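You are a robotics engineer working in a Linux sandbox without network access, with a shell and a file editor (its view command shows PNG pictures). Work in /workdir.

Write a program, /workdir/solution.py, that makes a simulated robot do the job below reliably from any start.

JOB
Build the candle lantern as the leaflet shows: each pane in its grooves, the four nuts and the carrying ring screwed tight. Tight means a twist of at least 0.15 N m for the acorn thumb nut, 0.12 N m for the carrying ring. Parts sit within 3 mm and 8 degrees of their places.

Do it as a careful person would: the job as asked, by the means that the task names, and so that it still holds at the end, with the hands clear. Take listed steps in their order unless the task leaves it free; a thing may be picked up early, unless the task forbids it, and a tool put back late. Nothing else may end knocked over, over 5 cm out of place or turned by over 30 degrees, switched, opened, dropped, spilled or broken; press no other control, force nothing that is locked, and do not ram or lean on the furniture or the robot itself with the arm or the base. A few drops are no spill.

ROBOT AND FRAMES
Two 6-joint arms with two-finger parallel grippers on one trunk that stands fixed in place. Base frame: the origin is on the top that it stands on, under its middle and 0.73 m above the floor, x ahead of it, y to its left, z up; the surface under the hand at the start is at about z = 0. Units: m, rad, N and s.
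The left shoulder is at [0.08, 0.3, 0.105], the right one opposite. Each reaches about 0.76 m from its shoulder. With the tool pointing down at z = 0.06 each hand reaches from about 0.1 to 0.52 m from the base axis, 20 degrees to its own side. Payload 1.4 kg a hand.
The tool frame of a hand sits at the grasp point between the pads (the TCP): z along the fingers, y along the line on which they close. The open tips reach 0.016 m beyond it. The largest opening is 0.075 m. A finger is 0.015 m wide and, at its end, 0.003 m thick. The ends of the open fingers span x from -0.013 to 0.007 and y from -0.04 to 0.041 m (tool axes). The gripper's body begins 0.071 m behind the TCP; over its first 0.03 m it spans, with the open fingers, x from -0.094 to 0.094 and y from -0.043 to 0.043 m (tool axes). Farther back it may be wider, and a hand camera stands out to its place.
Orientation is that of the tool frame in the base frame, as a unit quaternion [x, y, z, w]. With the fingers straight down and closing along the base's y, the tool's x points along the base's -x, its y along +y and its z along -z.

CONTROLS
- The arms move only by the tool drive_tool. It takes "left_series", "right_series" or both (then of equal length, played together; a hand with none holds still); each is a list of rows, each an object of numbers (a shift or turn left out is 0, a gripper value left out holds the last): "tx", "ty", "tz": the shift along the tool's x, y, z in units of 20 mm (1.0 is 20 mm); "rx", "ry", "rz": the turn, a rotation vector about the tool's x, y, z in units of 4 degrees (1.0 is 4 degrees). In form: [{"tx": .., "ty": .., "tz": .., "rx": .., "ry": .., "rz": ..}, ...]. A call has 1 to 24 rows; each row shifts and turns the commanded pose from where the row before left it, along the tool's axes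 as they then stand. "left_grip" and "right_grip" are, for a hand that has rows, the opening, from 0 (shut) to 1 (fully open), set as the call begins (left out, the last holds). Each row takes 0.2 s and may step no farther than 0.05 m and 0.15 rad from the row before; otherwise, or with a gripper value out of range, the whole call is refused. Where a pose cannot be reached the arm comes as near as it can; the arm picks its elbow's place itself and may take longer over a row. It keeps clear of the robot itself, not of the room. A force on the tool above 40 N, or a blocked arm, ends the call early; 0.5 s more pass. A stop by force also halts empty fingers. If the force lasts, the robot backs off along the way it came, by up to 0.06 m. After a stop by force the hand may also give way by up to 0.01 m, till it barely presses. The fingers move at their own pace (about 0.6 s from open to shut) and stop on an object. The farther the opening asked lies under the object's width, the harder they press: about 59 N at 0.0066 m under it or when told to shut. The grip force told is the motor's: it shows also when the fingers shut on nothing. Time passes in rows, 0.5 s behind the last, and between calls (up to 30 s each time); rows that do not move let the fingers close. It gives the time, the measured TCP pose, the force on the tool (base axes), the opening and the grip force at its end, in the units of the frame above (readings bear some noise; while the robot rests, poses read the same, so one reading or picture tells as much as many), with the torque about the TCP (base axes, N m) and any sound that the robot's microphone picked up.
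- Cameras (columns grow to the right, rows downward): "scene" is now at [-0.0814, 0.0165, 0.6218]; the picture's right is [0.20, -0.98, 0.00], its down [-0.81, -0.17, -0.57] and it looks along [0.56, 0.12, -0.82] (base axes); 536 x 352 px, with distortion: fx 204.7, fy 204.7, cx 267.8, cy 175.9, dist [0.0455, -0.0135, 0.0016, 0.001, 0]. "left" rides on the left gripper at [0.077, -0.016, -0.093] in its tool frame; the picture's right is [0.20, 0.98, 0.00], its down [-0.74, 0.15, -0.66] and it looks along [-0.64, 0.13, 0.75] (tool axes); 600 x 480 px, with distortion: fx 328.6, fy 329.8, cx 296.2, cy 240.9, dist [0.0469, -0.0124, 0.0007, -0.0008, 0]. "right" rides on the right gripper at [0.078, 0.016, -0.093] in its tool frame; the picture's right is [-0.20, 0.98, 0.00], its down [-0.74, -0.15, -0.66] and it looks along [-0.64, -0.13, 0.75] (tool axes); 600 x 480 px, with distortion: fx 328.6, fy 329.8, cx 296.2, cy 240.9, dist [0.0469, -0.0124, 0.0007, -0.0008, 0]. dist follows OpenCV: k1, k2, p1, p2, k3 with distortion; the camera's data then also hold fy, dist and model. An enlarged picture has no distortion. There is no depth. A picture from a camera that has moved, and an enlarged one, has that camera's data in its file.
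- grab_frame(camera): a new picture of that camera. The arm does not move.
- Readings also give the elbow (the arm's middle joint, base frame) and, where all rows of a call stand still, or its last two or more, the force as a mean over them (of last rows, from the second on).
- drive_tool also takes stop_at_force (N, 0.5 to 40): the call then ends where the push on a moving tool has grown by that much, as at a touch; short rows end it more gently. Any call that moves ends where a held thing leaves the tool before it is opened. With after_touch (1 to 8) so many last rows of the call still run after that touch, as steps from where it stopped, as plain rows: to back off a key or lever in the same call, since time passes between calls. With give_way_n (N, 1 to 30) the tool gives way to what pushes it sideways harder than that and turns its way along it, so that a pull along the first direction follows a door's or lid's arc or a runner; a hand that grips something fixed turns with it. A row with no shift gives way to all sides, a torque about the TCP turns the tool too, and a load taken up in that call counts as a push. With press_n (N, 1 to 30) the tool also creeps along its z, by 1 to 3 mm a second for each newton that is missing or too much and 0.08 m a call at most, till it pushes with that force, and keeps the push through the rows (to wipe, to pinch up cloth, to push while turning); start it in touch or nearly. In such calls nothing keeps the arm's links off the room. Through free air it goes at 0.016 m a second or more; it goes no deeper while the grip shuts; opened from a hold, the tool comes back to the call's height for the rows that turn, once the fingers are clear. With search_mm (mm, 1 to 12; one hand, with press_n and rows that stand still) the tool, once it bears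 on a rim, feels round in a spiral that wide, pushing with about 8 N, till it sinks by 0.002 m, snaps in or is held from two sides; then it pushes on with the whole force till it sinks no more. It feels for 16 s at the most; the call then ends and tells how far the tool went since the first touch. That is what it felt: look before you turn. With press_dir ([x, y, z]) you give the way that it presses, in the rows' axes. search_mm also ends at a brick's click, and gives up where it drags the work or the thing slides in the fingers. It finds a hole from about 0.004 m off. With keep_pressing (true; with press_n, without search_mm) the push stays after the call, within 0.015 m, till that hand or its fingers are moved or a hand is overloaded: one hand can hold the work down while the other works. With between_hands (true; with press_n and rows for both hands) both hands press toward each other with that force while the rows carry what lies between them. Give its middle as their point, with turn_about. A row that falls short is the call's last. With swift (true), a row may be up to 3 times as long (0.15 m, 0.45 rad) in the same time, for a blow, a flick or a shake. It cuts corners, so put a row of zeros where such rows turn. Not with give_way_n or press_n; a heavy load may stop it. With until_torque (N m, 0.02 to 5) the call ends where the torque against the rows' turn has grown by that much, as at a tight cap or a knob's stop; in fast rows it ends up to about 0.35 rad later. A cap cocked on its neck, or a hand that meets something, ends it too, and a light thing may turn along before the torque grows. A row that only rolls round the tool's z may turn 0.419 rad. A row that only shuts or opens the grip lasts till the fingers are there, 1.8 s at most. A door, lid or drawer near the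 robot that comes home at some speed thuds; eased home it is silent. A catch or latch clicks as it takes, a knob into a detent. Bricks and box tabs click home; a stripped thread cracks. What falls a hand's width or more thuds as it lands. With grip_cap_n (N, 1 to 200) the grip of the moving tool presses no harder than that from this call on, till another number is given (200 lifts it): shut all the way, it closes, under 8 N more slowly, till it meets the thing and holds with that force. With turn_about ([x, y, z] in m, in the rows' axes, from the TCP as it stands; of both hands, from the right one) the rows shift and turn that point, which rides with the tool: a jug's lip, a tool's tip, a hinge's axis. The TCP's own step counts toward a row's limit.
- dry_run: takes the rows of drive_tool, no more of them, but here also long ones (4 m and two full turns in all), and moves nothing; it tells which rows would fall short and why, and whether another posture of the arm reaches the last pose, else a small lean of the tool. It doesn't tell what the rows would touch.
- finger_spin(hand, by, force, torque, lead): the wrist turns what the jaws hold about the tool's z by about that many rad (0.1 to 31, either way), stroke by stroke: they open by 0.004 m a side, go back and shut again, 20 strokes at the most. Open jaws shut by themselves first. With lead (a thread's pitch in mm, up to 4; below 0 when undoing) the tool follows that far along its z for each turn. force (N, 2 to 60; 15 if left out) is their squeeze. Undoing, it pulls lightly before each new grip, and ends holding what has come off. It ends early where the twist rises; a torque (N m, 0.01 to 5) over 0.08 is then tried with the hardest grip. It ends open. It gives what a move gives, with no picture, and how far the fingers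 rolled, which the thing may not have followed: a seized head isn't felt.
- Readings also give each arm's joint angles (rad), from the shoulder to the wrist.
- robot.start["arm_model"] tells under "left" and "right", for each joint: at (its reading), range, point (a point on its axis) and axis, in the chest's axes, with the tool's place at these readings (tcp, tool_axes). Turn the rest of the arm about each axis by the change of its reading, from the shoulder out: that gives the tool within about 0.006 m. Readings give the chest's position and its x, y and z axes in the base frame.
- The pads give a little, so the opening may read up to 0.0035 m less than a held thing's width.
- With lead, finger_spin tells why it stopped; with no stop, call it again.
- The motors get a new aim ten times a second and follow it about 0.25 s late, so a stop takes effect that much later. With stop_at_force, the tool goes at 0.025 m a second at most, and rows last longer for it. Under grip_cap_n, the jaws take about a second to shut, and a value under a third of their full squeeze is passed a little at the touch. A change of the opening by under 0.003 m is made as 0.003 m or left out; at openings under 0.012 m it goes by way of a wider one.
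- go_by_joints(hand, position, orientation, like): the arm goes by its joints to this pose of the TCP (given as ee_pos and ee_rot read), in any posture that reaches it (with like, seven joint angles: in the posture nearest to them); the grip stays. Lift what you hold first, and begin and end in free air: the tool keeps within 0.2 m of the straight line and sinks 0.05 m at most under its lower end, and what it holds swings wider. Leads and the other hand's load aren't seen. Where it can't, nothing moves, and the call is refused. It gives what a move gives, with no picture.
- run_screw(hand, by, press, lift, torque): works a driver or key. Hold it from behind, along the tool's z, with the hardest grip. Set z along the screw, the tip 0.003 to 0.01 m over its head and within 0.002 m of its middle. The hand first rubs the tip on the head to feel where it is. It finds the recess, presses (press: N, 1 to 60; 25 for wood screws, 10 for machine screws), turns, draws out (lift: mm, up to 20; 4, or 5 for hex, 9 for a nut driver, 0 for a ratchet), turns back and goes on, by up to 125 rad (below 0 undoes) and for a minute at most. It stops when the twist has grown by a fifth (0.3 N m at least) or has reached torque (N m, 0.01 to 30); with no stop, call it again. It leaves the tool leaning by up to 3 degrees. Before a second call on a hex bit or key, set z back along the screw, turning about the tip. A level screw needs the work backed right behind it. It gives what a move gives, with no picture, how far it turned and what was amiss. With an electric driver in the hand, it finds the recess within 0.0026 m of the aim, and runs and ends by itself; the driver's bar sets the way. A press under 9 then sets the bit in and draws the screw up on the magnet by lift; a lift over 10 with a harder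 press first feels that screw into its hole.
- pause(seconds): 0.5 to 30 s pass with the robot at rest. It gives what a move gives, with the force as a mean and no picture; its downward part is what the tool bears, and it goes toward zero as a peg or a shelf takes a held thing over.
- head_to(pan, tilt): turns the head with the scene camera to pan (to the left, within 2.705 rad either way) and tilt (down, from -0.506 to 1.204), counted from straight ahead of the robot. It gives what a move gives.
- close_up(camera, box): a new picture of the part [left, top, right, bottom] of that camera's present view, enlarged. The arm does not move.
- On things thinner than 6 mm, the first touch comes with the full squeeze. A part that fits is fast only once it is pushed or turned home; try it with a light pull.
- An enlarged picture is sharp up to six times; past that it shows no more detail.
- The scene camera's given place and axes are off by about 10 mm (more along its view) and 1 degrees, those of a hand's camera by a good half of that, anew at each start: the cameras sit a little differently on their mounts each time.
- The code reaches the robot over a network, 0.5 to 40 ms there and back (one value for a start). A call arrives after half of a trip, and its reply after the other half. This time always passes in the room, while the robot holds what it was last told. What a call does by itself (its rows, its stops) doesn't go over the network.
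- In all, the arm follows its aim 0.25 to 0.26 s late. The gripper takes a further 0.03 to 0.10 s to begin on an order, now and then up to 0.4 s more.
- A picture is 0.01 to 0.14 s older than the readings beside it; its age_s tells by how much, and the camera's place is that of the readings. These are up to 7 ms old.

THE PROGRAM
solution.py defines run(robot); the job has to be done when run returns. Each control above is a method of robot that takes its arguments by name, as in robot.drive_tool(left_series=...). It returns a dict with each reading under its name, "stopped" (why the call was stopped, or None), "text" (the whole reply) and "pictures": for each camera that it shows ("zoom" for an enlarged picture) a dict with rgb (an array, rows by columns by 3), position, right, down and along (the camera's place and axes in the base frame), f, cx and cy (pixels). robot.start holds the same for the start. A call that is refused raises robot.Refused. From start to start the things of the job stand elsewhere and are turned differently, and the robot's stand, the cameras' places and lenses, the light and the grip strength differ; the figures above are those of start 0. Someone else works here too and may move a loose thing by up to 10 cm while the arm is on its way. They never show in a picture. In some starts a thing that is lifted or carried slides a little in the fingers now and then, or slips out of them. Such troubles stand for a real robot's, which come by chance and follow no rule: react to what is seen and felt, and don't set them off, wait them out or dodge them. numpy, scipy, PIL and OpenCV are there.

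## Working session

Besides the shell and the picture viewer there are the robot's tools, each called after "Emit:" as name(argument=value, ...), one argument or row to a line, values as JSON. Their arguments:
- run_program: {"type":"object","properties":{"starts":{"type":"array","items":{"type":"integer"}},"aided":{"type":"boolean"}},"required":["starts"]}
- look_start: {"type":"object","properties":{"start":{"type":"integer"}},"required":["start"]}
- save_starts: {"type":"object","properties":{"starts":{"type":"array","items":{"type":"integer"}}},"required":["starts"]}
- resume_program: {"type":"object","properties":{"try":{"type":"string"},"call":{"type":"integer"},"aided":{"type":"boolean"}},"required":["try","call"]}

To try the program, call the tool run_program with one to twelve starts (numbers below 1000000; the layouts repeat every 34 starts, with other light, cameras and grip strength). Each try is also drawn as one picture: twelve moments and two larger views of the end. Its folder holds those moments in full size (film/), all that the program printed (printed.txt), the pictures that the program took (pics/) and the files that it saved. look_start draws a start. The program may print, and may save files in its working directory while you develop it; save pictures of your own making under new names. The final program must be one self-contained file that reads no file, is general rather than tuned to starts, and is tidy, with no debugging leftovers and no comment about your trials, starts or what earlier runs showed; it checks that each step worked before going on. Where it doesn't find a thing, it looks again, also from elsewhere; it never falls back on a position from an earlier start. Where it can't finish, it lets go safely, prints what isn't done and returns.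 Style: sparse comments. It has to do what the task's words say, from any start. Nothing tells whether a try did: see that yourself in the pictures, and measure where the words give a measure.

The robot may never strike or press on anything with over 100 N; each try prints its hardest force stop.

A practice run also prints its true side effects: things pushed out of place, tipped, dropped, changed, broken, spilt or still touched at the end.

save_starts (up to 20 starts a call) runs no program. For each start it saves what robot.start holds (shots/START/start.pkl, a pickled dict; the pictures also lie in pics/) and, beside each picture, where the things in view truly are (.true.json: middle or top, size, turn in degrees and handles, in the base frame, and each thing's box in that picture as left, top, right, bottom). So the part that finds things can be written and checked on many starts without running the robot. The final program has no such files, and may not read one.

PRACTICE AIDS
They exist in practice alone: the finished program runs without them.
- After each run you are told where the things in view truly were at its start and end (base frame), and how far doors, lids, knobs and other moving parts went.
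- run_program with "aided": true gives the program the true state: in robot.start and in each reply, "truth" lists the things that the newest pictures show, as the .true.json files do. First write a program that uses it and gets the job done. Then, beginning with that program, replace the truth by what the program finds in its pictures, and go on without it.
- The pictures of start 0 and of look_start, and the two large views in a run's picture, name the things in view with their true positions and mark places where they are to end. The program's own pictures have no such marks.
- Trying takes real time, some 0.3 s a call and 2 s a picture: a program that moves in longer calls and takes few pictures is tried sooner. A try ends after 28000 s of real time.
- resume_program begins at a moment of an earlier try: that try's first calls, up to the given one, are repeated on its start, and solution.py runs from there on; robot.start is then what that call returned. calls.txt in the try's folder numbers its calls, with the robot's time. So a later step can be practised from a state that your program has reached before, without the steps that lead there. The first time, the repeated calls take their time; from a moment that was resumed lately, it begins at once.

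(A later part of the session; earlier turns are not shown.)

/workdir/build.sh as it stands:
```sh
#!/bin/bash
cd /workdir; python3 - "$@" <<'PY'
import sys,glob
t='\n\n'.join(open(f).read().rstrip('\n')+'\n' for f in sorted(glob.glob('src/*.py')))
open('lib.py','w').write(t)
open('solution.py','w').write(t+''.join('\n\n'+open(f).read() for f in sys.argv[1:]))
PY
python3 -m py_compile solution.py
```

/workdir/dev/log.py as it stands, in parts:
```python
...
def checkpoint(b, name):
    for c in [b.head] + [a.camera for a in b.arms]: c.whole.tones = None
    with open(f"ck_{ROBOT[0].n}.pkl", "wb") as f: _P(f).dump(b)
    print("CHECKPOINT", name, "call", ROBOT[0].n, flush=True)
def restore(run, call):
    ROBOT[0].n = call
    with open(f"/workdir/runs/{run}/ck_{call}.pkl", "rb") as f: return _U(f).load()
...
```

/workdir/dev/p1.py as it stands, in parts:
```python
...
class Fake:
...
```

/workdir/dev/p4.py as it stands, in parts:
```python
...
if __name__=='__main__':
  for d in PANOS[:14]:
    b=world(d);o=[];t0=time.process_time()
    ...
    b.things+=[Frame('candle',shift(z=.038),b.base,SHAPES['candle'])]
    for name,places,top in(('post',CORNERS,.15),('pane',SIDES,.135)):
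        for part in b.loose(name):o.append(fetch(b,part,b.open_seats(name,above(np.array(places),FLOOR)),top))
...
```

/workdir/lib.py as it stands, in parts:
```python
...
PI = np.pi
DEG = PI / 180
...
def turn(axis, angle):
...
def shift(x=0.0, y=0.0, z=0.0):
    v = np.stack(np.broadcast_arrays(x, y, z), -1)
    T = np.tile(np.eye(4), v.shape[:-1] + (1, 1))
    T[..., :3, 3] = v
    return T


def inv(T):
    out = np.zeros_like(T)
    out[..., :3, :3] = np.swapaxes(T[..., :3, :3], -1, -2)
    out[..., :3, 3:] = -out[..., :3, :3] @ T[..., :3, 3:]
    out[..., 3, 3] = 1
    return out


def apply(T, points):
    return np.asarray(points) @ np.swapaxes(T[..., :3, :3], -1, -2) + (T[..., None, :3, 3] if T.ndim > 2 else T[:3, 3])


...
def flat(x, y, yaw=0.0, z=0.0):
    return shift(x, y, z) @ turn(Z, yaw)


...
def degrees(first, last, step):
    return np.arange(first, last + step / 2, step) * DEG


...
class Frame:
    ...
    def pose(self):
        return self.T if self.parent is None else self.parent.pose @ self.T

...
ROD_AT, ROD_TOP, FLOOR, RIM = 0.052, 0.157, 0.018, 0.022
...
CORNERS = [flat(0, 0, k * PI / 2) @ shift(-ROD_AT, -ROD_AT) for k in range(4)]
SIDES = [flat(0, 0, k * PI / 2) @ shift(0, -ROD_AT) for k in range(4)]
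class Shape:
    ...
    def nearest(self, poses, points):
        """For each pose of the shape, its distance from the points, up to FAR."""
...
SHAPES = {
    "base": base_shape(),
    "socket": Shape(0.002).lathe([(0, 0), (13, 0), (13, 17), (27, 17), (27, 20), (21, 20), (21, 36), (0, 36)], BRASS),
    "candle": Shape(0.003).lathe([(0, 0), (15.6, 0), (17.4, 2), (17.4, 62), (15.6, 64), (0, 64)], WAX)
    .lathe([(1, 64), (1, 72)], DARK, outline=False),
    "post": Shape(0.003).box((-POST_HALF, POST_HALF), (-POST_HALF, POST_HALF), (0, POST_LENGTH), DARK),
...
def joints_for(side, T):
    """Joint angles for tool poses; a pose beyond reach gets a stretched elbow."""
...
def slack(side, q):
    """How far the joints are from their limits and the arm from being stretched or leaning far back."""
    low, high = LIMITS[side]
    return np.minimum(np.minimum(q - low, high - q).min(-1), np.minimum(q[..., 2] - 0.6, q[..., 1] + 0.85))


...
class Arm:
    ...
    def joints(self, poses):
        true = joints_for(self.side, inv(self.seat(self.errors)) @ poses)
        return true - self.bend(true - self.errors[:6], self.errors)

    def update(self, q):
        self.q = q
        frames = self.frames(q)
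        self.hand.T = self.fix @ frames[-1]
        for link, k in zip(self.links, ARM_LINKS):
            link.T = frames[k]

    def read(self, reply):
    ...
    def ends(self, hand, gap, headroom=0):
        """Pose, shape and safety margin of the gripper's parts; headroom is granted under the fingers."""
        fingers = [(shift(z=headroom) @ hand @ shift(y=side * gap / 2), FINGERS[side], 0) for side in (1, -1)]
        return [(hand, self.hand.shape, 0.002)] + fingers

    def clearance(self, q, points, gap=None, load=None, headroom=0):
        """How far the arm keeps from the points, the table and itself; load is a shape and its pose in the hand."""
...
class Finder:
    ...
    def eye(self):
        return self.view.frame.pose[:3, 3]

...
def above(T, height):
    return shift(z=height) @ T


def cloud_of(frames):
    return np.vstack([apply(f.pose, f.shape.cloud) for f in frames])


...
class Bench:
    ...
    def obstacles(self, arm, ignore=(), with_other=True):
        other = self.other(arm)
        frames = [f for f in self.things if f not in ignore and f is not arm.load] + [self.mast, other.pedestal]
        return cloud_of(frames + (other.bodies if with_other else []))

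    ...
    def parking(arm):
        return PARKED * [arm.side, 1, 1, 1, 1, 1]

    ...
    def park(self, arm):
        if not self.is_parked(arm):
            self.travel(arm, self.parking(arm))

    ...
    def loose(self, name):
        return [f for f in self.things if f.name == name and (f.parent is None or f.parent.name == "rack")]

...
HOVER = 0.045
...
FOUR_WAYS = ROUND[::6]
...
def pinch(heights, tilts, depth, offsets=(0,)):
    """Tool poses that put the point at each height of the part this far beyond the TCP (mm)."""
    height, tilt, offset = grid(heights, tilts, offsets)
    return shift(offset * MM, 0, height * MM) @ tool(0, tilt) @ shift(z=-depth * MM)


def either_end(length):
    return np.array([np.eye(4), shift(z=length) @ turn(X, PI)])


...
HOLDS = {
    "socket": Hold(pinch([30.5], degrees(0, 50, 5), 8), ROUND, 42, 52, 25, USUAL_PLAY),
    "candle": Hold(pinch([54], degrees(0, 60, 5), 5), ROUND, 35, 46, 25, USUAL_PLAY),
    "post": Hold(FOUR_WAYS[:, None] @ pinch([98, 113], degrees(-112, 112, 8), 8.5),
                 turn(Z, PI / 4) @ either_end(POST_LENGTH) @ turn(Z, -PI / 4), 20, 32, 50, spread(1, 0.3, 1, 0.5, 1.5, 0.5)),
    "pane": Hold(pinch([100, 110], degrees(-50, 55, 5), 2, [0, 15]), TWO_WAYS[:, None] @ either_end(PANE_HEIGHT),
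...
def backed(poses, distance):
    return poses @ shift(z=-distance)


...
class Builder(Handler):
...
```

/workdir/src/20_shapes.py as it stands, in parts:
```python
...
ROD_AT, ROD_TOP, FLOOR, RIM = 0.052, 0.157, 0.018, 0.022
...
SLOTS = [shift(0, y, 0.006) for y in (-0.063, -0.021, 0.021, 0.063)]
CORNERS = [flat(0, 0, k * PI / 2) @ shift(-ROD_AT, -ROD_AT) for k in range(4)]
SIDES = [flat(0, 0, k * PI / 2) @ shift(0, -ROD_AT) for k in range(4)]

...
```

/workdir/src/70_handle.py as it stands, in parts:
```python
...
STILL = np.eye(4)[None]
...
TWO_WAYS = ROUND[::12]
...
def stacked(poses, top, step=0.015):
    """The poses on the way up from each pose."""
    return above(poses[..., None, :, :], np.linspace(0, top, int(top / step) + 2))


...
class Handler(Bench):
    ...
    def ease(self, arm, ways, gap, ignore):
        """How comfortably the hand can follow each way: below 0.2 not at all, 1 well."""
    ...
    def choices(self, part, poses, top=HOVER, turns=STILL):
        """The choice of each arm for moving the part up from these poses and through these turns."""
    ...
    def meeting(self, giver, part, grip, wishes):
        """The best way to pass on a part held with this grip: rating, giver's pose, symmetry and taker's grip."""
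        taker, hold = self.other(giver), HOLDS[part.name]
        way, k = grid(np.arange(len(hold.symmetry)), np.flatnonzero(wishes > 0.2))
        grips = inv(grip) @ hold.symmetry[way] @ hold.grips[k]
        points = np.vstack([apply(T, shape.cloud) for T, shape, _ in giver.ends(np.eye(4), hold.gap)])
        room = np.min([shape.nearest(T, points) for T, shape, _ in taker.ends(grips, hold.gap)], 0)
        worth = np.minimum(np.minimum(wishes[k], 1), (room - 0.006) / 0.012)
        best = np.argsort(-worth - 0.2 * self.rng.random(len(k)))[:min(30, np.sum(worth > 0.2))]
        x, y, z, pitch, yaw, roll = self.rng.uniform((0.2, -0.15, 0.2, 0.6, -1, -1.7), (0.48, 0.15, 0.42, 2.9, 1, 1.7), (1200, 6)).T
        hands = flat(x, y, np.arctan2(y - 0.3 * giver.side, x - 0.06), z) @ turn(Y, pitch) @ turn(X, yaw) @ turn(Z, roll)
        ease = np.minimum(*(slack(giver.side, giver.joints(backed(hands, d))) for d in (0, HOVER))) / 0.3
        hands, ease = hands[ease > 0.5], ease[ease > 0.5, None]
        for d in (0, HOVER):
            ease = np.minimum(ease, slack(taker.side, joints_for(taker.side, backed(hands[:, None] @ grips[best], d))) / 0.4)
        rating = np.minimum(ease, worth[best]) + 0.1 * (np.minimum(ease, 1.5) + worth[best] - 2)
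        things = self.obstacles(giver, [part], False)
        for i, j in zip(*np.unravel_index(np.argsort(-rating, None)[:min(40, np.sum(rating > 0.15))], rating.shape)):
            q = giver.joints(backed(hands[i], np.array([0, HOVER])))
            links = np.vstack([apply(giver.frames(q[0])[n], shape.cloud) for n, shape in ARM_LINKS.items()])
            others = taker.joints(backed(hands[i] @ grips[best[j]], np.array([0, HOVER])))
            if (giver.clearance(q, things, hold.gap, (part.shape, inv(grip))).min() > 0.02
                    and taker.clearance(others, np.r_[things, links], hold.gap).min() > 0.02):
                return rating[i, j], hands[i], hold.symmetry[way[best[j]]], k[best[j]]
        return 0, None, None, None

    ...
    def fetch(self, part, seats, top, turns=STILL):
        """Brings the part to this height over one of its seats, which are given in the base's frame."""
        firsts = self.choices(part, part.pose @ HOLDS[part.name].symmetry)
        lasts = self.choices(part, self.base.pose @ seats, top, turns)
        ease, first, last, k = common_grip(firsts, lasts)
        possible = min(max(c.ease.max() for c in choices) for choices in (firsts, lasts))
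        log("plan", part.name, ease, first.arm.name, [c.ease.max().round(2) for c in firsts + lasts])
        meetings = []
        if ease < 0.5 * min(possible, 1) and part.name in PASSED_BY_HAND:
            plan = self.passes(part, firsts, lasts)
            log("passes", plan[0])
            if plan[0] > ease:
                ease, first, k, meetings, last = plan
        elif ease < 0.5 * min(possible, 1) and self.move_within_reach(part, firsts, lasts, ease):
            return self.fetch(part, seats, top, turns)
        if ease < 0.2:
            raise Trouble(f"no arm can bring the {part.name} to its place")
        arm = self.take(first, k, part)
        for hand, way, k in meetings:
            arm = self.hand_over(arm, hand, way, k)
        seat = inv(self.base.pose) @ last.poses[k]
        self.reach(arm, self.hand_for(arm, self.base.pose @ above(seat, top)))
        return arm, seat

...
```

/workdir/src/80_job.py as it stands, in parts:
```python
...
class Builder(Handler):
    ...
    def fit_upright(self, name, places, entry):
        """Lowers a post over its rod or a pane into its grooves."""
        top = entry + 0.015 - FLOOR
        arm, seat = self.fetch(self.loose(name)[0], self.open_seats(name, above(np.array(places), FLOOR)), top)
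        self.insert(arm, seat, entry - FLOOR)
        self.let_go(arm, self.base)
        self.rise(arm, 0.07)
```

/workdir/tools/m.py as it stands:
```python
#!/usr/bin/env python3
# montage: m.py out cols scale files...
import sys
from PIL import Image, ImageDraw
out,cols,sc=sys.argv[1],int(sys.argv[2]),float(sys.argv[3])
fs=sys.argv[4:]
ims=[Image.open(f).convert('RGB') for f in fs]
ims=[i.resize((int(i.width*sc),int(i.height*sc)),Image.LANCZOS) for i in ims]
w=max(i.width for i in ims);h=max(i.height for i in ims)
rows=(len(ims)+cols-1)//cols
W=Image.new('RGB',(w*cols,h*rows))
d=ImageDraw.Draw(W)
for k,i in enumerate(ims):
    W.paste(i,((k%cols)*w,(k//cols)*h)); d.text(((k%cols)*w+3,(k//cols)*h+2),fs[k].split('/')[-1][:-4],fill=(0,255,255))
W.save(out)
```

```bash
cd /workdir && cat > dev/p5.py <<'EOF'
from p1 import *
b=Builder(Fake(10));L,R=b.arms
rng=b.rng
x,y,z,pitch,yaw,roll=rng.uniform((0.15,-0.2,0.15,0.3,-1.3,-1.9),(0.55,0.2,0.5,3.1,1.3,1.9),(20000,6)).T
hands=flat(x,y,np.arctan2(y-.3,x-.06),z)@turn(Y,pitch)@turn(X,yaw)@turn(Z,roll)
e=np.minimum(*(slack(1,joints_for(1,backed(hands,d))) for d in(0,HOVER)));hands=hands[e>.2];print(len(hands))
for name,length,h1,h2,dp in(('post',.125,113,98,8.5),('pane',.123,110,100,2)):
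  gap=HOLDS[name].gap
  points=np.vstack([apply(T,s.cloud) for T,s,_ in L.ends(np.eye(4),gap)])
  for t1 in((-88,-64,-40,88) if name=='post' else(-30,0,30)):
    for t2 in(32,48):
        o=[]
        for f in(range(4) if name=='post' else(0,2)):
            g=(inv(pinch([h1],[t1*DEG],dp))@either_end(length)[1]@FOUR_WAYS[f]@pinch([h2],[t2*DEG],dp))
            room=np.min([s.nearest(T,points) for T,s,_ in R.ends(g,gap)])
            s=np.minimum(*(slack(-1,joints_for(-1,backed(hands@g,d))) for d in(0,HOVER)))
            o.append(f'room {room*1000:3.0f} best {s.max():5.2f} n {(s>.2).sum():4d}'+(' '+str(hands[s>.2,:3,3].mean(0).round(2)) if (s>.2).any() else ' '*17))
        print(name,t1,t2,' | '.join(o))
EOF
python3 dev/p5.py
```

```text
3716
post -88 32 room  25 best  0.87 n  181 [0.41 0.03 0.3 ] | room  25 best  0.39 n    3 [ 0.36 -0.01  0.18] | room  25 best  0.83 n  263 [0.45 0.01 0.31] | room  25 best  1.03 n  379 [0.42 0.03 0.3 ]
post -88 48 room  25 best  0.72 n  152 [0.39 0.03 0.32] | room  25 best  0.31 n    1 [ 0.4  -0.12  0.15] | room   3 best  0.88 n  268 [0.45 0.   0.29] | room  25 best  0.97 n  404 [0.41 0.02 0.3 ]
post -64 32 room  25 best  0.65 n   83 [0.4  0.03 0.31] | room  25 best  0.19 n    0                  | room  25 best  0.81 n  237 [0.43 0.01 0.32] | room  25 best  0.92 n  263 [0.41 0.02 0.3 ]
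post -64 48 room  25 best  0.46 n   35 [0.38 0.04 0.33] | room  25 best  0.34 n    2 [0.37 0.01 0.2 ] | room  25 best  0.90 n  265 [0.43 0.   0.3 ] | room  25 best  0.93 n  332 [0.4  0.02 0.3 ]
post -40 32 room  25 best  0.39 n    5 [0.27 0.03 0.36] | room  25 best  0.40 n    1 [ 0.47 -0.2   0.28] | room  25 best  0.78 n  208 [0.42 0.   0.31] | room  25 best  0.83 n  200 [0.4  0.02 0.31]
post -40 48 room  25 best  0.34 n    3 [0.25 0.02 0.42] | room  25 best  0.34 n    2 [ 0.43 -0.07  0.26] | room  25 best  0.85 n  251 [0.42 0.01 0.31] | room  25 best  0.99 n  265 [0.4  0.02 0.31]
post 88 32 room  20 best  0.79 n  124 [0.46 0.04 0.36] | room  25 best  0.87 n   63 [0.43 0.07 0.35] | room  25 best  0.88 n  106 [0.42 0.08 0.31] | room  25 best  0.43 n    9 [0.29 0.03 0.18]
post 88 48 room  -7 best  0.74 n  128 [0.47 0.03 0.36] | room  25 best  0.69 n   19 [0.44 0.11 0.36] | room  25 best  0.66 n   61 [0.42 0.1  0.34] | room  25 best  0.39 n   20 [ 0.29 -0.01  0.19]
pane -30 32 room  25 best  0.36 n    4 [ 0.26 -0.    0.41] | room  25 best  0.76 n  174 [ 0.43 -0.    0.32]
pane -30 48 room  25 best  0.46 n   11 [0.3  0.04 0.44] | room  25 best  0.85 n  238 [ 0.41 -0.    0.32]
pane 0 32 room  25 best  0.50 n   24 [0.38 0.03 0.37] | room  25 best  0.54 n   66 [ 0.4  -0.01  0.33]
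pane 0 48 room  25 best  0.58 n   57 [0.41 0.04 0.37] | room  25 best  0.66 n  140 [ 0.4  -0.02  0.32]
pane 30 32 room  25 best  0.72 n   90 [0.43 0.04 0.36] | room  25 best  0.28 n    1 [0.25 0.03 0.42]
pane 30 48 room  25 best  0.77 n  127 [0.43 0.02 0.36] | room  25 best  0.46 n   24 [ 0.35 -0.    0.33]
```

```bash
cd /workdir && python3 - <<'EOF'
p='src/70_handle.py';s=open(p).read()
s=s.replace("things = self.obstacles(giver, [part], False)\n","things = cloud_of([f for f in self.things if f is not part] + [self.mast])\n")
s=s.replace("(0.2, -0.15, 0.2, 0.6, -1, -1.7), (0.48, 0.15, 0.42, 2.9, 1, 1.7)","(0.22, -0.15, 0.2, 0.6, -1.2, -1.7), (0.48, 0.15, 0.42, 2.9, 1.2, 1.7)")
open(p,'w').write(s)
EOF
./build.sh; sed -i 's/PANOS\[:14\]/PANOS[int(sys.argv[1])::2]/' dev/p4.py; (timeout 280 python3 dev/p4.py 0 > /tmp/o0 &  timeout 280 python3 dev/p4.py 1 > /tmp/o1; wait); cat /tmp/o0 /tmp/o1
```

```text
start11 l>0.8 l>0.5 l>0.4 l>>0.4 r>1.0 r0.7 r0.6 r0.2!(0.2) 0.4s
_start3 l>0.8 l>0.7 l>0.4 l>>0.4 r0.9 r0.5 r>0.8 r0.2!(0.1) 0.3s
_start0 l>0.7 l0.5 l>0.4 l>0.2!(0.5) r>1.0 r0.8 r0.9 r0.2!(0.2) 0.4s
start13 r>0.8 r0.8 l>0.7 l>>0.4 r1.0 r0.7 r>1.0 r0.2!(0.2) 0.4s
start17 r>0.8 r>0.5 l>0.6 l>0.3 r>0.3 r0.6 r0.8 r0.2!(0.2) 0.4s
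_start2 l>0.8 l>0.8 l>0.4 l>>0.4 r>0.5 r0.0!(0.2) r>>0.1!(0.2) r0.1!(0.1) 0.5s
_start7 l>0.8 l0.6 l>0.8 l>0.4 r1.1 r>1.0 r>0.5 l0.0!(0.2) 0.5s
start14 l0.6 l>0.8 l>0.8 l0.6 r0.8 r>0.9 r>0.4 l0.0!(0.2) 0.5sTraceback (most recent call last):
  File "/workdir/dev/p4.py", line 18, in <module>
    for part in b.loose(name):o.append(fetch(b,part,b.open_seats(name,above(np.array(places),FLOOR)),top))
                                       ~~~~~^^^^^^^^^^^^^^^^^^^^^^^^^^^^^^^^^^^^^^^^^^^^^^^^^^^^^^^^^^^^^
  File "/workdir/dev/p4.py", line 8, in fetch
    if plan[0]>ease:ease,first,k,ms,last=plan
                    ^^^^^^^^^^^^^^^^^^^^
ValueError: not enough values to unpack (expected 5, got 1)
```

```bash
cd /workdir && sed -i 's/            if plan\[0\] > ease:/            if plan[0] > max(ease, 0):/' src/70_handle.py && sed -i 's/if plan\[0\]>ease/if plan[0]>max(ease,0)/' dev/p4.py && ./build.sh && cat > dev/p5.py <<'EOF'
from p1 import *
b=Builder(Fake(10))
for a in b.arms:a.update(b.parking(a));a.aim=a.q
b.base=Frame('base',shape=SHAPES['base'])
F=lambda n,T:Frame(n,T,b.base,SHAPES[n])
core=[b.base,F('socket',shift(z=FLOOR)),F('candle',shift(z=FLOOR+.02))]
posts=[F('post',above(c,FLOOR)) for c in CORNERS];panes=[F('pane',above(c,FLOOR)) for c in SIDES]
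for yaw in(0,20,45):
  b.base.T=flat(.255,0,yaw*DEG)
  for L,top in((posts,.15),(panes,.135)):
    b.things=core+posts+(panes if L is panes else []);o=[]
    for p in L:
        h=HOLDS[p.name];cs=b.choices(p,p.pose@(TWO_WAYS if L is panes else STILL),top)
        for c in cs:
            k=c.ease.argmax();g=h.grips[k];W=stacked(c.poses[k]@g,top,.025);q=c.arm.joints(W)
            o.append('%s %.2f t%d sl%.2f rm%.0f'%(c.arm.name[0],c.ease[k],np.arctan2(-g[2,0],-g[2,2])/DEG,slack(c.arm.side,q).min(),1000*c.arm.clearance(q,b.obstacles(c.arm,[p],False),h.gap,headroom=.008).min()) if c.ease[k]>0 else '-')
    print(yaw,p.name,' | '.join(o))
EOF
time python3 dev/p5.py
```

```text
0 post l 0.49 t40 sl0.28 rm6 | r 1.08 t48 sl0.39 rm13 | l 0.32 t56 sl0.59 rm3 | r 1.08 t56 sl0.43 rm13 | l 1.08 t56 sl0.43 rm13 | r 0.32 t56 sl0.59 rm3 | l 1.08 t48 sl0.39 rm13 | r 0.49 t40 sl0.28 rm6
0 pane l 0.36 t54 sl0.11 rm5 | r 0.78 t50 sl0.23 rm10 | l 1.12 t45 sl0.35 rm13 | r 1.12 t45 sl0.35 rm13 | l 0.78 t50 sl0.23 rm10 | r 0.36 t54 sl0.11 rm5 | l 1.15 t40 sl0.36 rm14 | r 1.15 t40 sl0.36 rm14
20 post l 0.50 t40 sl0.34 rm6 | r 1.08 t56 sl0.37 rm13 | l 0.49 t40 sl0.26 rm6 | r 0.49 t40 sl0.25 rm6 | l 1.09 t48 sl0.51 rm13 | r 0.32 t56 sl0.53 rm3 | l 1.08 t40 sl0.38 rm13 | r 0.74 t56 sl0.28 rm9
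20 pane - | r 1.14 t45 sl0.45 rm13 | l 1.16 t40 sl0.40 rm14 | r 0.55 t54 sl0.17 rm7 | - | r 1.00 t45 sl0.30 rm13 | l 1.17 t40 sl0.46 rm14 | r 0.85 t50 sl0.32 rm10
45 post l 0.49 t40 sl0.27 rm6 | r 1.08 t40 sl0.39 rm13 | l 0.50 t40 sl0.34 rm6 | r 0.50 t40 sl0.34 rm6 | l 1.08 t40 sl0.39 rm13 | r 0.49 t40 sl0.27 rm6 | l 1.09 t48 sl0.51 rm13 | r 1.09 t48 sl0.51 rm13
45 pane - | r 1.17 t40 sl0.46 rm14 | l 1.17 t40 sl0.46 rm14 | - | - | r 1.16 t40 sl0.40 rm14 | l 1.16 t40 sl0.40 rm14 | -
real	0m0.732s
user	0m0.683s
sys	0m0.048s
```

```bash
cd /workdir && python3 - <<'EOF'
p='src/20_shapes.py';s=open(p).read()
s=s.replace('''CORNERS = [flat(0, 0, k * PI / 2) @ shift(-ROD_AT, -ROD_AT) for k in range(4)]
SIDES = [flat(0, 0, k * PI / 2) @ shift(0, -ROD_AT) for k in range(4)]''','''CORNERS = turn(Z, degrees(0, 270, 90)) @ shift(-ROD_AT, -ROD_AT)
SIDES = turn(Z, degrees(0, 270, 90)) @ shift(0, -ROD_AT)''')
open(p,'w').write(s)
p='src/80_job.py';s=open(p).read()
s=s.replace("above(np.array(places), FLOOR)","above(places, FLOOR)").replace("top = entry + 0.015 - FLOOR","top = entry + 0.014 - FLOOR")
open(p,'w').write(s)
EOF
./build.sh; sed -i "s/('pane',SIDES,.135)/('pane',np.r_[SIDES,SIDES@TWO_WAYS[1]],.135)/" dev/p4.py; (timeout 280 python3 dev/p4.py 0 > /tmp/o0 &  timeout 280 python3 dev/p4.py 1 > /tmp/o1; wait); cat /tmp/o0 /tmp/o1
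cat > dev/r4.py <<'EOF'
@guarded
def run(robot):
    b = restore("017_start10", 189)
    for p in b.loose("post"): p.T = p.T @ turn(Z, PI)
    b.park(b.left); b.park(b.right)
    for k in range(2):
        b.fit_upright("post", CORNERS, ROD_TOP); checkpoint(b, "post")
EOF
./build.sh dev/log.py dev/r4.py
```

```text
start11 l>0.8 l>0.5 l>0.4 l>>0.4 r>1.0 r0.7 r0.7 r0.9 0.5s
_start3 l>0.8 l>0.7 l>0.4 l>>0.4 r0.9 r0.6 r0.9 r0.6 0.4s
_start0 l>0.7 l0.5 l>0.4 l>0.2!(0.5) r0.8 l0.8 r0.9 l0.5 0.4s
start13 r>0.8 r0.8 l>0.7 l>>0.4 r1.1 r0.7 r0.9 r0.6 0.5s
start17 r>0.8 r>0.5 l>0.6 l>0.3 r>0.3 r0.6 r0.8 r0.5 0.5s
_start2 l>0.8 l>0.8 l>0.4 l>>0.4 r>0.5 r0.0!(0.2) r>0.2!(0.2) r>0.7 0.5s
_start7 l>0.8 l0.6 l>0.8 l>0.4 r1.1 r1.1 r>0.9 r>0.6 0.4s
start14 l0.6 l>0.8 l>0.8 l0.6 r0.9 r1.0 r>0.8 r>0.4 0.4s
_start5 l>0.8 l>0.8 l0.5 l>0.4 r1.1 r0.9 r0.6 r>1.0 0.4s
start10 l0.7 l0.5 l>0.9 l>0.8 r1.1 r1.0 r>1.0 r0.4 0.4s
start16 l0.7 l>0.5 l>>0.4 l>0.3 l1.1 l1.0 r0.8 l>0.8 0.5s
start18 l>0.8 l>0.8 l>>0.4 l>0.3!(0.5) r0.5 r0.7 r>0.5 r>0.9 0.4s
_start4 l>0.8 l>0.8 l0.8 l>0.4 r0.2!(0.3) r0.2!(0.3) r0.6 r>0.7 0.3s
_start9 r0.6 l>0.8 l>0.4 l>0.4 r1.1 r1.0 r0.5 r>1.0 0.4s
```

Emit:
resume_program(
  try="017_start10",
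  call=189,
)

```text
start 10: the program ran to its end; ended at 315 s after 108 calls; force stops 0; side effects: ln post2 is still touched; picture: runs/022_start10/film.png
truly, at the start (base frame, m): lantern base middle [0.268, -0.002, 0.079], turned -8.0 degrees; candle socket middle [0.192, 0.197, 0.018], turned -44.0 degrees; wax candle middle [0.294, -0.186, 0.032], turned -51.0 degrees; grooved corner post middle [0.424, 0.173, 0.01], turned -105.0 degrees; amber pane middle [0.39, -0.264, 0.067], turned -129.0 degrees; grooved corner post middle [0.338, 0.228, 0.01], turned -93.0 degrees; amber pane middle [0.427, -0.294, 0.067], turned -129.0 degrees; grooved corner post middle [0.277, 0.311, 0.01], turned -91.0 degrees; amber pane middle [0.455, -0.317, 0.067], turned -129.0 degrees; grooved corner post middle [0.231, 0.391, 0.01], turned -121.0 degrees; amber pane middle [0.488, -0.343, 0.067], turned -129.0 degrees; lantern roof middle [0.442, 0.009, 0.037], turned -169.0 degrees; acorn thumb nut middle [0.501, -0.128, 0.015], turned -146.0 degrees; acorn thumb nut middle [0.23, -0.118, 0.015], turned -79.0 degrees; acorn thumb nut middle [0.555, -0.136, 0.015], turned 123.0 degrees; acorn thumb nut middle [0.351, -0.111, 0.015], turned 69.0 degrees
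truly, at the end (base frame, m): lantern base middle [0.266, 0.0, 0.079], turned -10.0 degrees; candle socket middle [0.266, 0.0, 0.036], turned -115.0 degrees; wax candle middle [0.267, 0.0, 0.07], turned -71.0 degrees; grooved corner post middle [0.424, 0.173, 0.01], turned -105.0 degrees; amber pane middle [0.39, -0.264, 0.067], turned -129.0 degrees; grooved corner post middle [0.338, 0.228, 0.01], turned -93.0 degrees; amber pane middle [0.427, -0.294, 0.067], turned -129.0 degrees; grooved corner post middle [0.397, 0.093, 0.24], turned -164.0 degrees; amber pane middle [0.455, -0.317, 0.067], turned -129.0 degrees; grooved corner post middle [0.165, -0.128, 0.01], turned -36.0 degrees; amber pane middle [0.488, -0.343, 0.067], turned -129.0 degrees; lantern roof middle [0.442, 0.009, 0.037], turned -169.0 degrees; acorn thumb nut middle [0.501, -0.128, 0.015], turned -146.0 degrees; acorn thumb nut middle [0.23, -0.118, 0.015], turned -79.0 degrees; acorn thumb nut middle [0.555, -0.136, 0.015], turned 123.0 degrees; acorn thumb nut middle [0.351, -0.111, 0.015], turned 69.0 degrees
 0.   -0.  ] [ 0.31  0.42  0.05  0.01  0.02 -0.01] [-0.01 -0.05  0.01 -0.02 -0.    0.01]
[37 c266 111s cpu3] miss [-1.15 -0.87  0.63 -0.09 -0.08 -0.1 ]
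[38 c269 114s cpu3] inspect post [0.87, 0.9, 0.0, 0.85] [-0.02  0.02  0.    0.06  0.02  0.  ] [-0.16  0.19 -0.01  0.03  0.02  0.04] [ 0.02  0.01  0.01 -0.01 -0.01 -0.03]
[39 c269 114s cpu3] miss [-1.52 -1.01  1.02 -0.07 -0.05 -0.22]
[40 c274 119s cpu3] inspect post [0.83, 0.94, 0.0, 0.85] [-0.03 -0.    0.01 -0.04 -0.    0.  ] [ 0.26  0.13  0.17  0.02  0.   -0.03] [ 0.01 -0.08  0.01 -0.02  0.01  0.02]
[41 c274 119s cpu3] miss [-1.9  -0.68  0.9  -0.06 -0.01 -0.15]
[42 c280 126s cpu3] inspect post [0.84, 0.9, 0.0, 0.86] [0.09 0.01 0.17 0.07 0.02 0.04] [-0.05 -0.3   0.29  0.09 -0.01 -0.03] [ 0.06 -0.08  0.01 -0.03  0.02  0.  ]
[43 c280 126s cpu3] miss [-3.03 -0.94  0.18 -0.12  0.23 -0.27]
[44 c281 128s cpu3] lowered 132.0 [  1.32  -2.76 135.03  -0.65  -0.38  -0.13] [ 0.9 -1.7  2.8] None
[45 c282 139s cpu3] lowered -4.0 [  3.68 -12.98   5.82  -2.76  -1.18  -0.91] [ 1.5 -5.1  1.7] None
CHECKPOINT post call 284
[46 c284 143s cpu3] plan post 0.0 left [0.89, 0.0, 1.07, 1.09]
[47 c284 143s cpu3] passes 0.891
[48 c286 148s cpu3] locate post 0.939 [-0.6  -0.   -2.09  0.    0.06 -0.  ] [ 0.16 -0.06 -0.77  0.   -0.03  0.01]
[49 c288 150s cpu3] locate post 0.822 [-0.34 -0.02 -1.11  0.02 -0.03 -0.02] [ 0.49 -0.23 -3.85  0.33 -0.09  0.01]
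[50 c290 151s cpu3] at grip [-0.35  0.43 -1.24  0.14 -0.06  0.19]
[51 c291 153s cpu3] gripped post 19.9 53.1
[52 c297 179s cpu3] locate post 0.0 [0. 0. 0. 0. 0. 0.] [0. 0. 0. 0. 0. 0.] [0. 0. 0. 0. 0. 0.]
^^^^^^^^^
  File "solution.py", line 1747, in run
    b.fit_upright("post", CORNERS, ROD_TOP); checkpoint(b, "post")
    ~~~~~~~~~~~~~^^^^^^^^^^^^^^^^^^^^^^^^^^
  File "solution.py", line 1673, in fit_upright
    arm, seat = self.fetch(self.loose(name)[0], self.open_seats(name, above(places, FLOOR)), top)
                ~~~~~~~~~~^^^^^^^^^^^^^^^^^^^^^^^^^^^^^^^^^^^^^^^^^^^^^^^^^^^^^^^^^^^^^^^^^^^^^^^
  File "solution.py", line 1580, in fetch
    arm = self.hand_over(arm, hand, way, k)
  File "solution.py", line 1556, in hand_over
    self.pick(taker, part, HOLDS[part.name].grips[k], backed)
    ~~~~~~~~~^^^^^^^^^^^^^^^^^^^^^^^^^^^^^^^^^^^^^^^^^^^^^^^^
  File "solution.py", line 1462, in pick
    self.locate(arm, part)
    ~~~~~~~~~~~^^^^^^^^^^^
  File "solution.py", line 1449, in locate
    raise Lost(f"the {part.name} is not where it was")
<run_path>.Lost: the post is not where it was
```

```bash
cd /workdir && cut -c1-200 runs/022_start10/printed.txt | head -46; ls runs/022_start10/*.jpg | wc -l; wc -l solution.py
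```

```text
[1 c191 9s cpu0] plan post 0.752 left [0.89, 0.0, 1.07, 1.09]
[2 c193 13s cpu1] locate post 0.938 [-0.19 -0.02 -0.31  0.01 -0.13  0.06] [ 2.52 -0.07 -3.75  0.8   0.5   0.53]
[3 c196 16s cpu1] locate post 0.932 [-0.05 -0.01  0.23  0.01  0.12  0.01] [ 1.13  0.03 -1.44  0.19  0.1   0.14]
[4 c201 20s cpu1] at grip [ 2.75  2.65 -1.28 -0.75  0.57 -0.36]
[5 c202 22s cpu1] gripped post 19.9 52.9
[6 c209 45s cpu1] inspect post [0.8, 0.85, 0.0, 0.84] [ 1.43  0.52 -2.29  0.25  0.88 -0.05] [ 1.32  1.23 -0.49 -0.14 -0.11  0.03] [-0.03 -0.65  0.01 -0.05  0.07 -0.  ]
[7 c209 45s cpu1] miss [-0.98  4.72  0.29  0.8   0.22 -0.23]
[8 c212 48s cpu1] inspect post [0.84, 0.89, 0.0, 0.82] [ 0.96  0.04  0.56 -0.01  0.11 -0.09] [ 0.45  1.31  0.06 -0.12 -0.01  0.03] [-0.06 -0.17  0.01 -0.03  0.02 -0.  ]
[9 c212 48s cpu1] miss [-0.89  1.32 -0.59  0.3   0.15 -0.05]
[10 c218 55s cpu1] inspect post [0.82, 0.9, 0.0, 0.85] [0.44 0.04 0.46 0.05 0.11 0.  ] [-0.56  0.43  0.72 -0.07 -0.03  0.01] [ 0.09 -0.12  0.01 -0.03  0.02  0.05]
[11 c218 55s cpu1] miss [-0.93 -1.57  0.62 -0.06  0.15 -0.14]
[12 c222 60s cpu1] inspect post [0.82, 0.88, 0.0, 0.82] [ 0.21 -0.03  0.07 -0.02 -0.01 -0.02] [ 0.26  0.26 -0.15 -0.03 -0.01  0.  ] [-0.11 -0.08  0.01 -0.03  0.01 -0.02]
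[13 c222 60s cpu1] miss [-1.74 -0.11  0.57 -0.16  0.25  0.02]
[14 c225 64s cpu1] inspect post [0.88, 0.91, 0.0, 0.83] [ 0.27 -0.05 -0.19  0.17  0.09  0.07] [ 1.38 -2.61  0.77  0.32 -0.05 -0.24] [ 0.03 -0.37  0.02 -0.03  0.01  0.01]
[15 c225 64s cpu1] miss [-6.43  0.06 -1.19 -0.08  0.81 -0.37]
[16 c229 68s cpu1] inspect post [0.82, 0.94, 0.0, 0.84] [ 0.03  0.    0.31 -0.21 -0.02 -0.11] [ 1.13  0.38  0.61  0.05  0.02 -0.14] [-0.03  0.11  0.01 -0.04  0.01  0.01]
[17 c229 68s cpu2] miss [-2.41 -1.18 -0.62 -0.13  0.6   0.36]
[18 c232 71s cpu2] inspect post [0.84, 0.94, 0.0, 0.83] [ 0.1   0.04  0.14  0.01  0.01 -0.01] [ 0.58  0.74  0.49  0.08  0.04 -0.05] [-0.    0.07  0.01 -0.03  0.   -0.02]
[19 c232 71s cpu2] miss [-2.15 -0.79 -0.18 -0.12  0.54 -0.05]
[20 c233 73s cpu2] lowered 132.0 [ -0.03  -1.86 137.44  -0.75  -0.13   0.02] [0.  2.  7.1] None
[21 c234 76s cpu2] lowered 145.0 [ -0.26   0.24 144.32  -0.02   0.04  -0.07] [-1.5  1.2 -6.3] None
[22 c237 79s cpu2] inspect post [0.88, 0.91, 0.0, 0.85] [ 0.12  0.   -0.09  0.14  0.19 -0.01] [ 0.02  0.36 -0.56  0.07  0.05  0.05] [-0.05  0.04  0.01 -0.03  0.01 -0.01]
[23 c237 79s cpu2] miss [-2.64  0.93  1.65  0.16  0.43 -0.25]
[24 c242 84s cpu2] inspect post [0.86, 0.94, 0.0, 0.84] [ 0.21  0.02  0.42 -0.03  0.09 -0.02] [ 0.36  0.74  0.5   0.03  0.   -0.04] [ 0.04 -0.    0.01 -0.03  0.01  0.02]
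[25 c242 84s cpu2] miss [-2.08 -0.41  0.04 -0.    0.42  0.13]
[26 c248 91s cpu2] inspect post [0.81, 0.94, 0.0, 0.84] [0.19 0.01 0.17 0.01 0.01 0.  ] [ 0.37  0.09  0.67  0.05 -0.02 -0.08] [ 0.03 -0.18  0.01 -0.04  0.01  0.01]
[27 c248 91s cpu2] miss [-2.44 -0.56 -0.8  -0.07  0.15 -0.21]
[28 c252 95s cpu2] inspect post [0.87, 0.91, 0.0, 0.86] [ 0.04  0.03 -0.12  0.02 -0.02 -0.04] [ 0.03  0.03 -0.12  0.02  0.02 -0.01] [-0.11 -0.03  0.01 -0.02 -0.01  0.  ]
[29 c252 95s cpu2] miss [-1.67  0.22  0.85  0.    0.15  0.27]
[30 c255 98s cpu2] inspect post [0.83, 0.94, 0.0, 0.86] [ 0.14 -0.    0.01  0.01 -0.06  0.04] [ 0.26  0.5   0.01  0.02  0.04 -0.01] [-0.02  0.02  0.01 -0.02 -0.   -0.  ]
[31 c255 98s cpu2] miss [-1.5   0.19  0.7  -0.04  0.16  0.17]
[32 c256 100s cpu2] lowered 132.0 [  0.13  -1.43 136.12  -0.49  -0.26   0.29] [ 3.9 -0.2  5.7] None
[33 c257 102s cpu2] lowered 145.0 [ -0.04   0.26 145.03  -0.06   0.04   0.3 ] [-2.3  1.3 -5.5] None
[34 c263 108s cpu2] inspect post [0.83, 0.94, 0.0, 0.84] [ 0.17 -0.03  0.24 -0.01 -0.03  0.04] [ 0.22  0.44  0.06  0.01 -0.    0.01] [ 0.03  0.01  0.01 -0.02 -0.02 -0.03]
[35 c263 108s cpu2] miss [-0.94 -1.07  1.22 -0.14 -0.14 -0.04]
[36 c266 111s cpu3] inspect post [0.84, 0.94, 0.0, 0.85] [-0.11 -0.01 -0.1  -0.01  0.   -0.  ] [ 0.31  0.42  0.05  0.01  0.02 -0.01] [-0.01 -0.05  0.01 -0.02 -0.    0.01]
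[37 c266 111s cpu3] miss [-1.15 -0.87  0.63 -0.09 -0.08 -0.1 ]
[38 c269 114s cpu3] inspect post [0.87, 0.9, 0.0, 0.85] [-0.02  0.02  0.    0.06  0.02  0.  ] [-0.16  0.19 -0.01  0.03  0.02  0.04] [ 0.02  0.01  0.01 -0.01 -0.01 -0.03]
[39 c269 114s cpu3] miss [-1.52 -1.01  1.02 -0.07 -0.05 -0.22]
[40 c274 119s cpu3] inspect post [0.83, 0.94, 0.0, 0.85] [-0.03 -0.    0.01 -0.04 -0.    0.  ] [ 0.26  0.13  0.17  0.02  0.   -0.03] [ 0.01 -0.08  0.01 -0.02  0.01  0.02]
[41 c274 119s cpu3] miss [-1.9  -0.68  0.9  -0.06 -0.01 -0.15]
[42 c280 126s cpu3] inspect post [0.84, 0.9, 0.0, 0.86] [0.09 0.01 0.17 0.07 0.02 0.04] [-0.05 -0.3   0.29  0.09 -0.01 -0.03] [ 0.06 -0.08  0.01 -0.03  0.02  0.  ]
[43 c280 126s cpu3] miss [-3.03 -0.94  0.18 -0.12  0.23 -0.27]
[44 c281 128s cpu3] lowered 132.0 [  1.32  -2.76 135.03  -0.65  -0.38  -0.13] [ 0.9 -1.7  2.8] None
[45 c282 139s cpu3] lowered -4.0 [  3.68 -12.98   5.82  -2.76  -1.18  -0.91] [ 1.5 -5.1  1.7] None
CHECKPOINT post call 284
21
1747 solution.py
```

View /workdir/runs/022_start10/film.png

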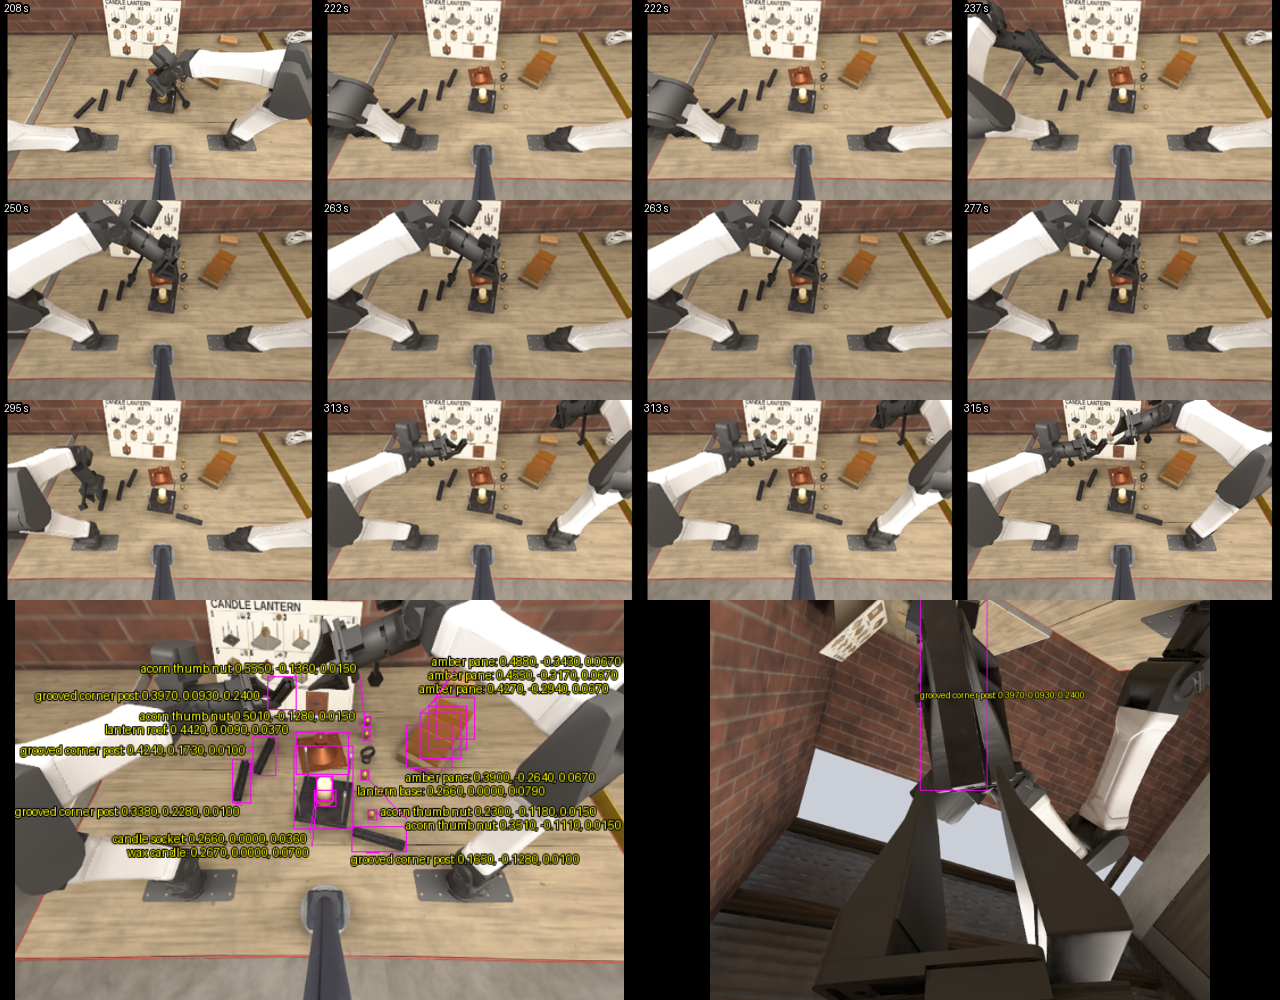

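```bash
cd /workdir/runs/022_start10 && python3 ../../tools/m.py /tmp/a.png 1 1 L0030*.jpg L0042*.jpg && ls L005*
```

```text
ls: cannot access 'L005*': No such file or directory
```

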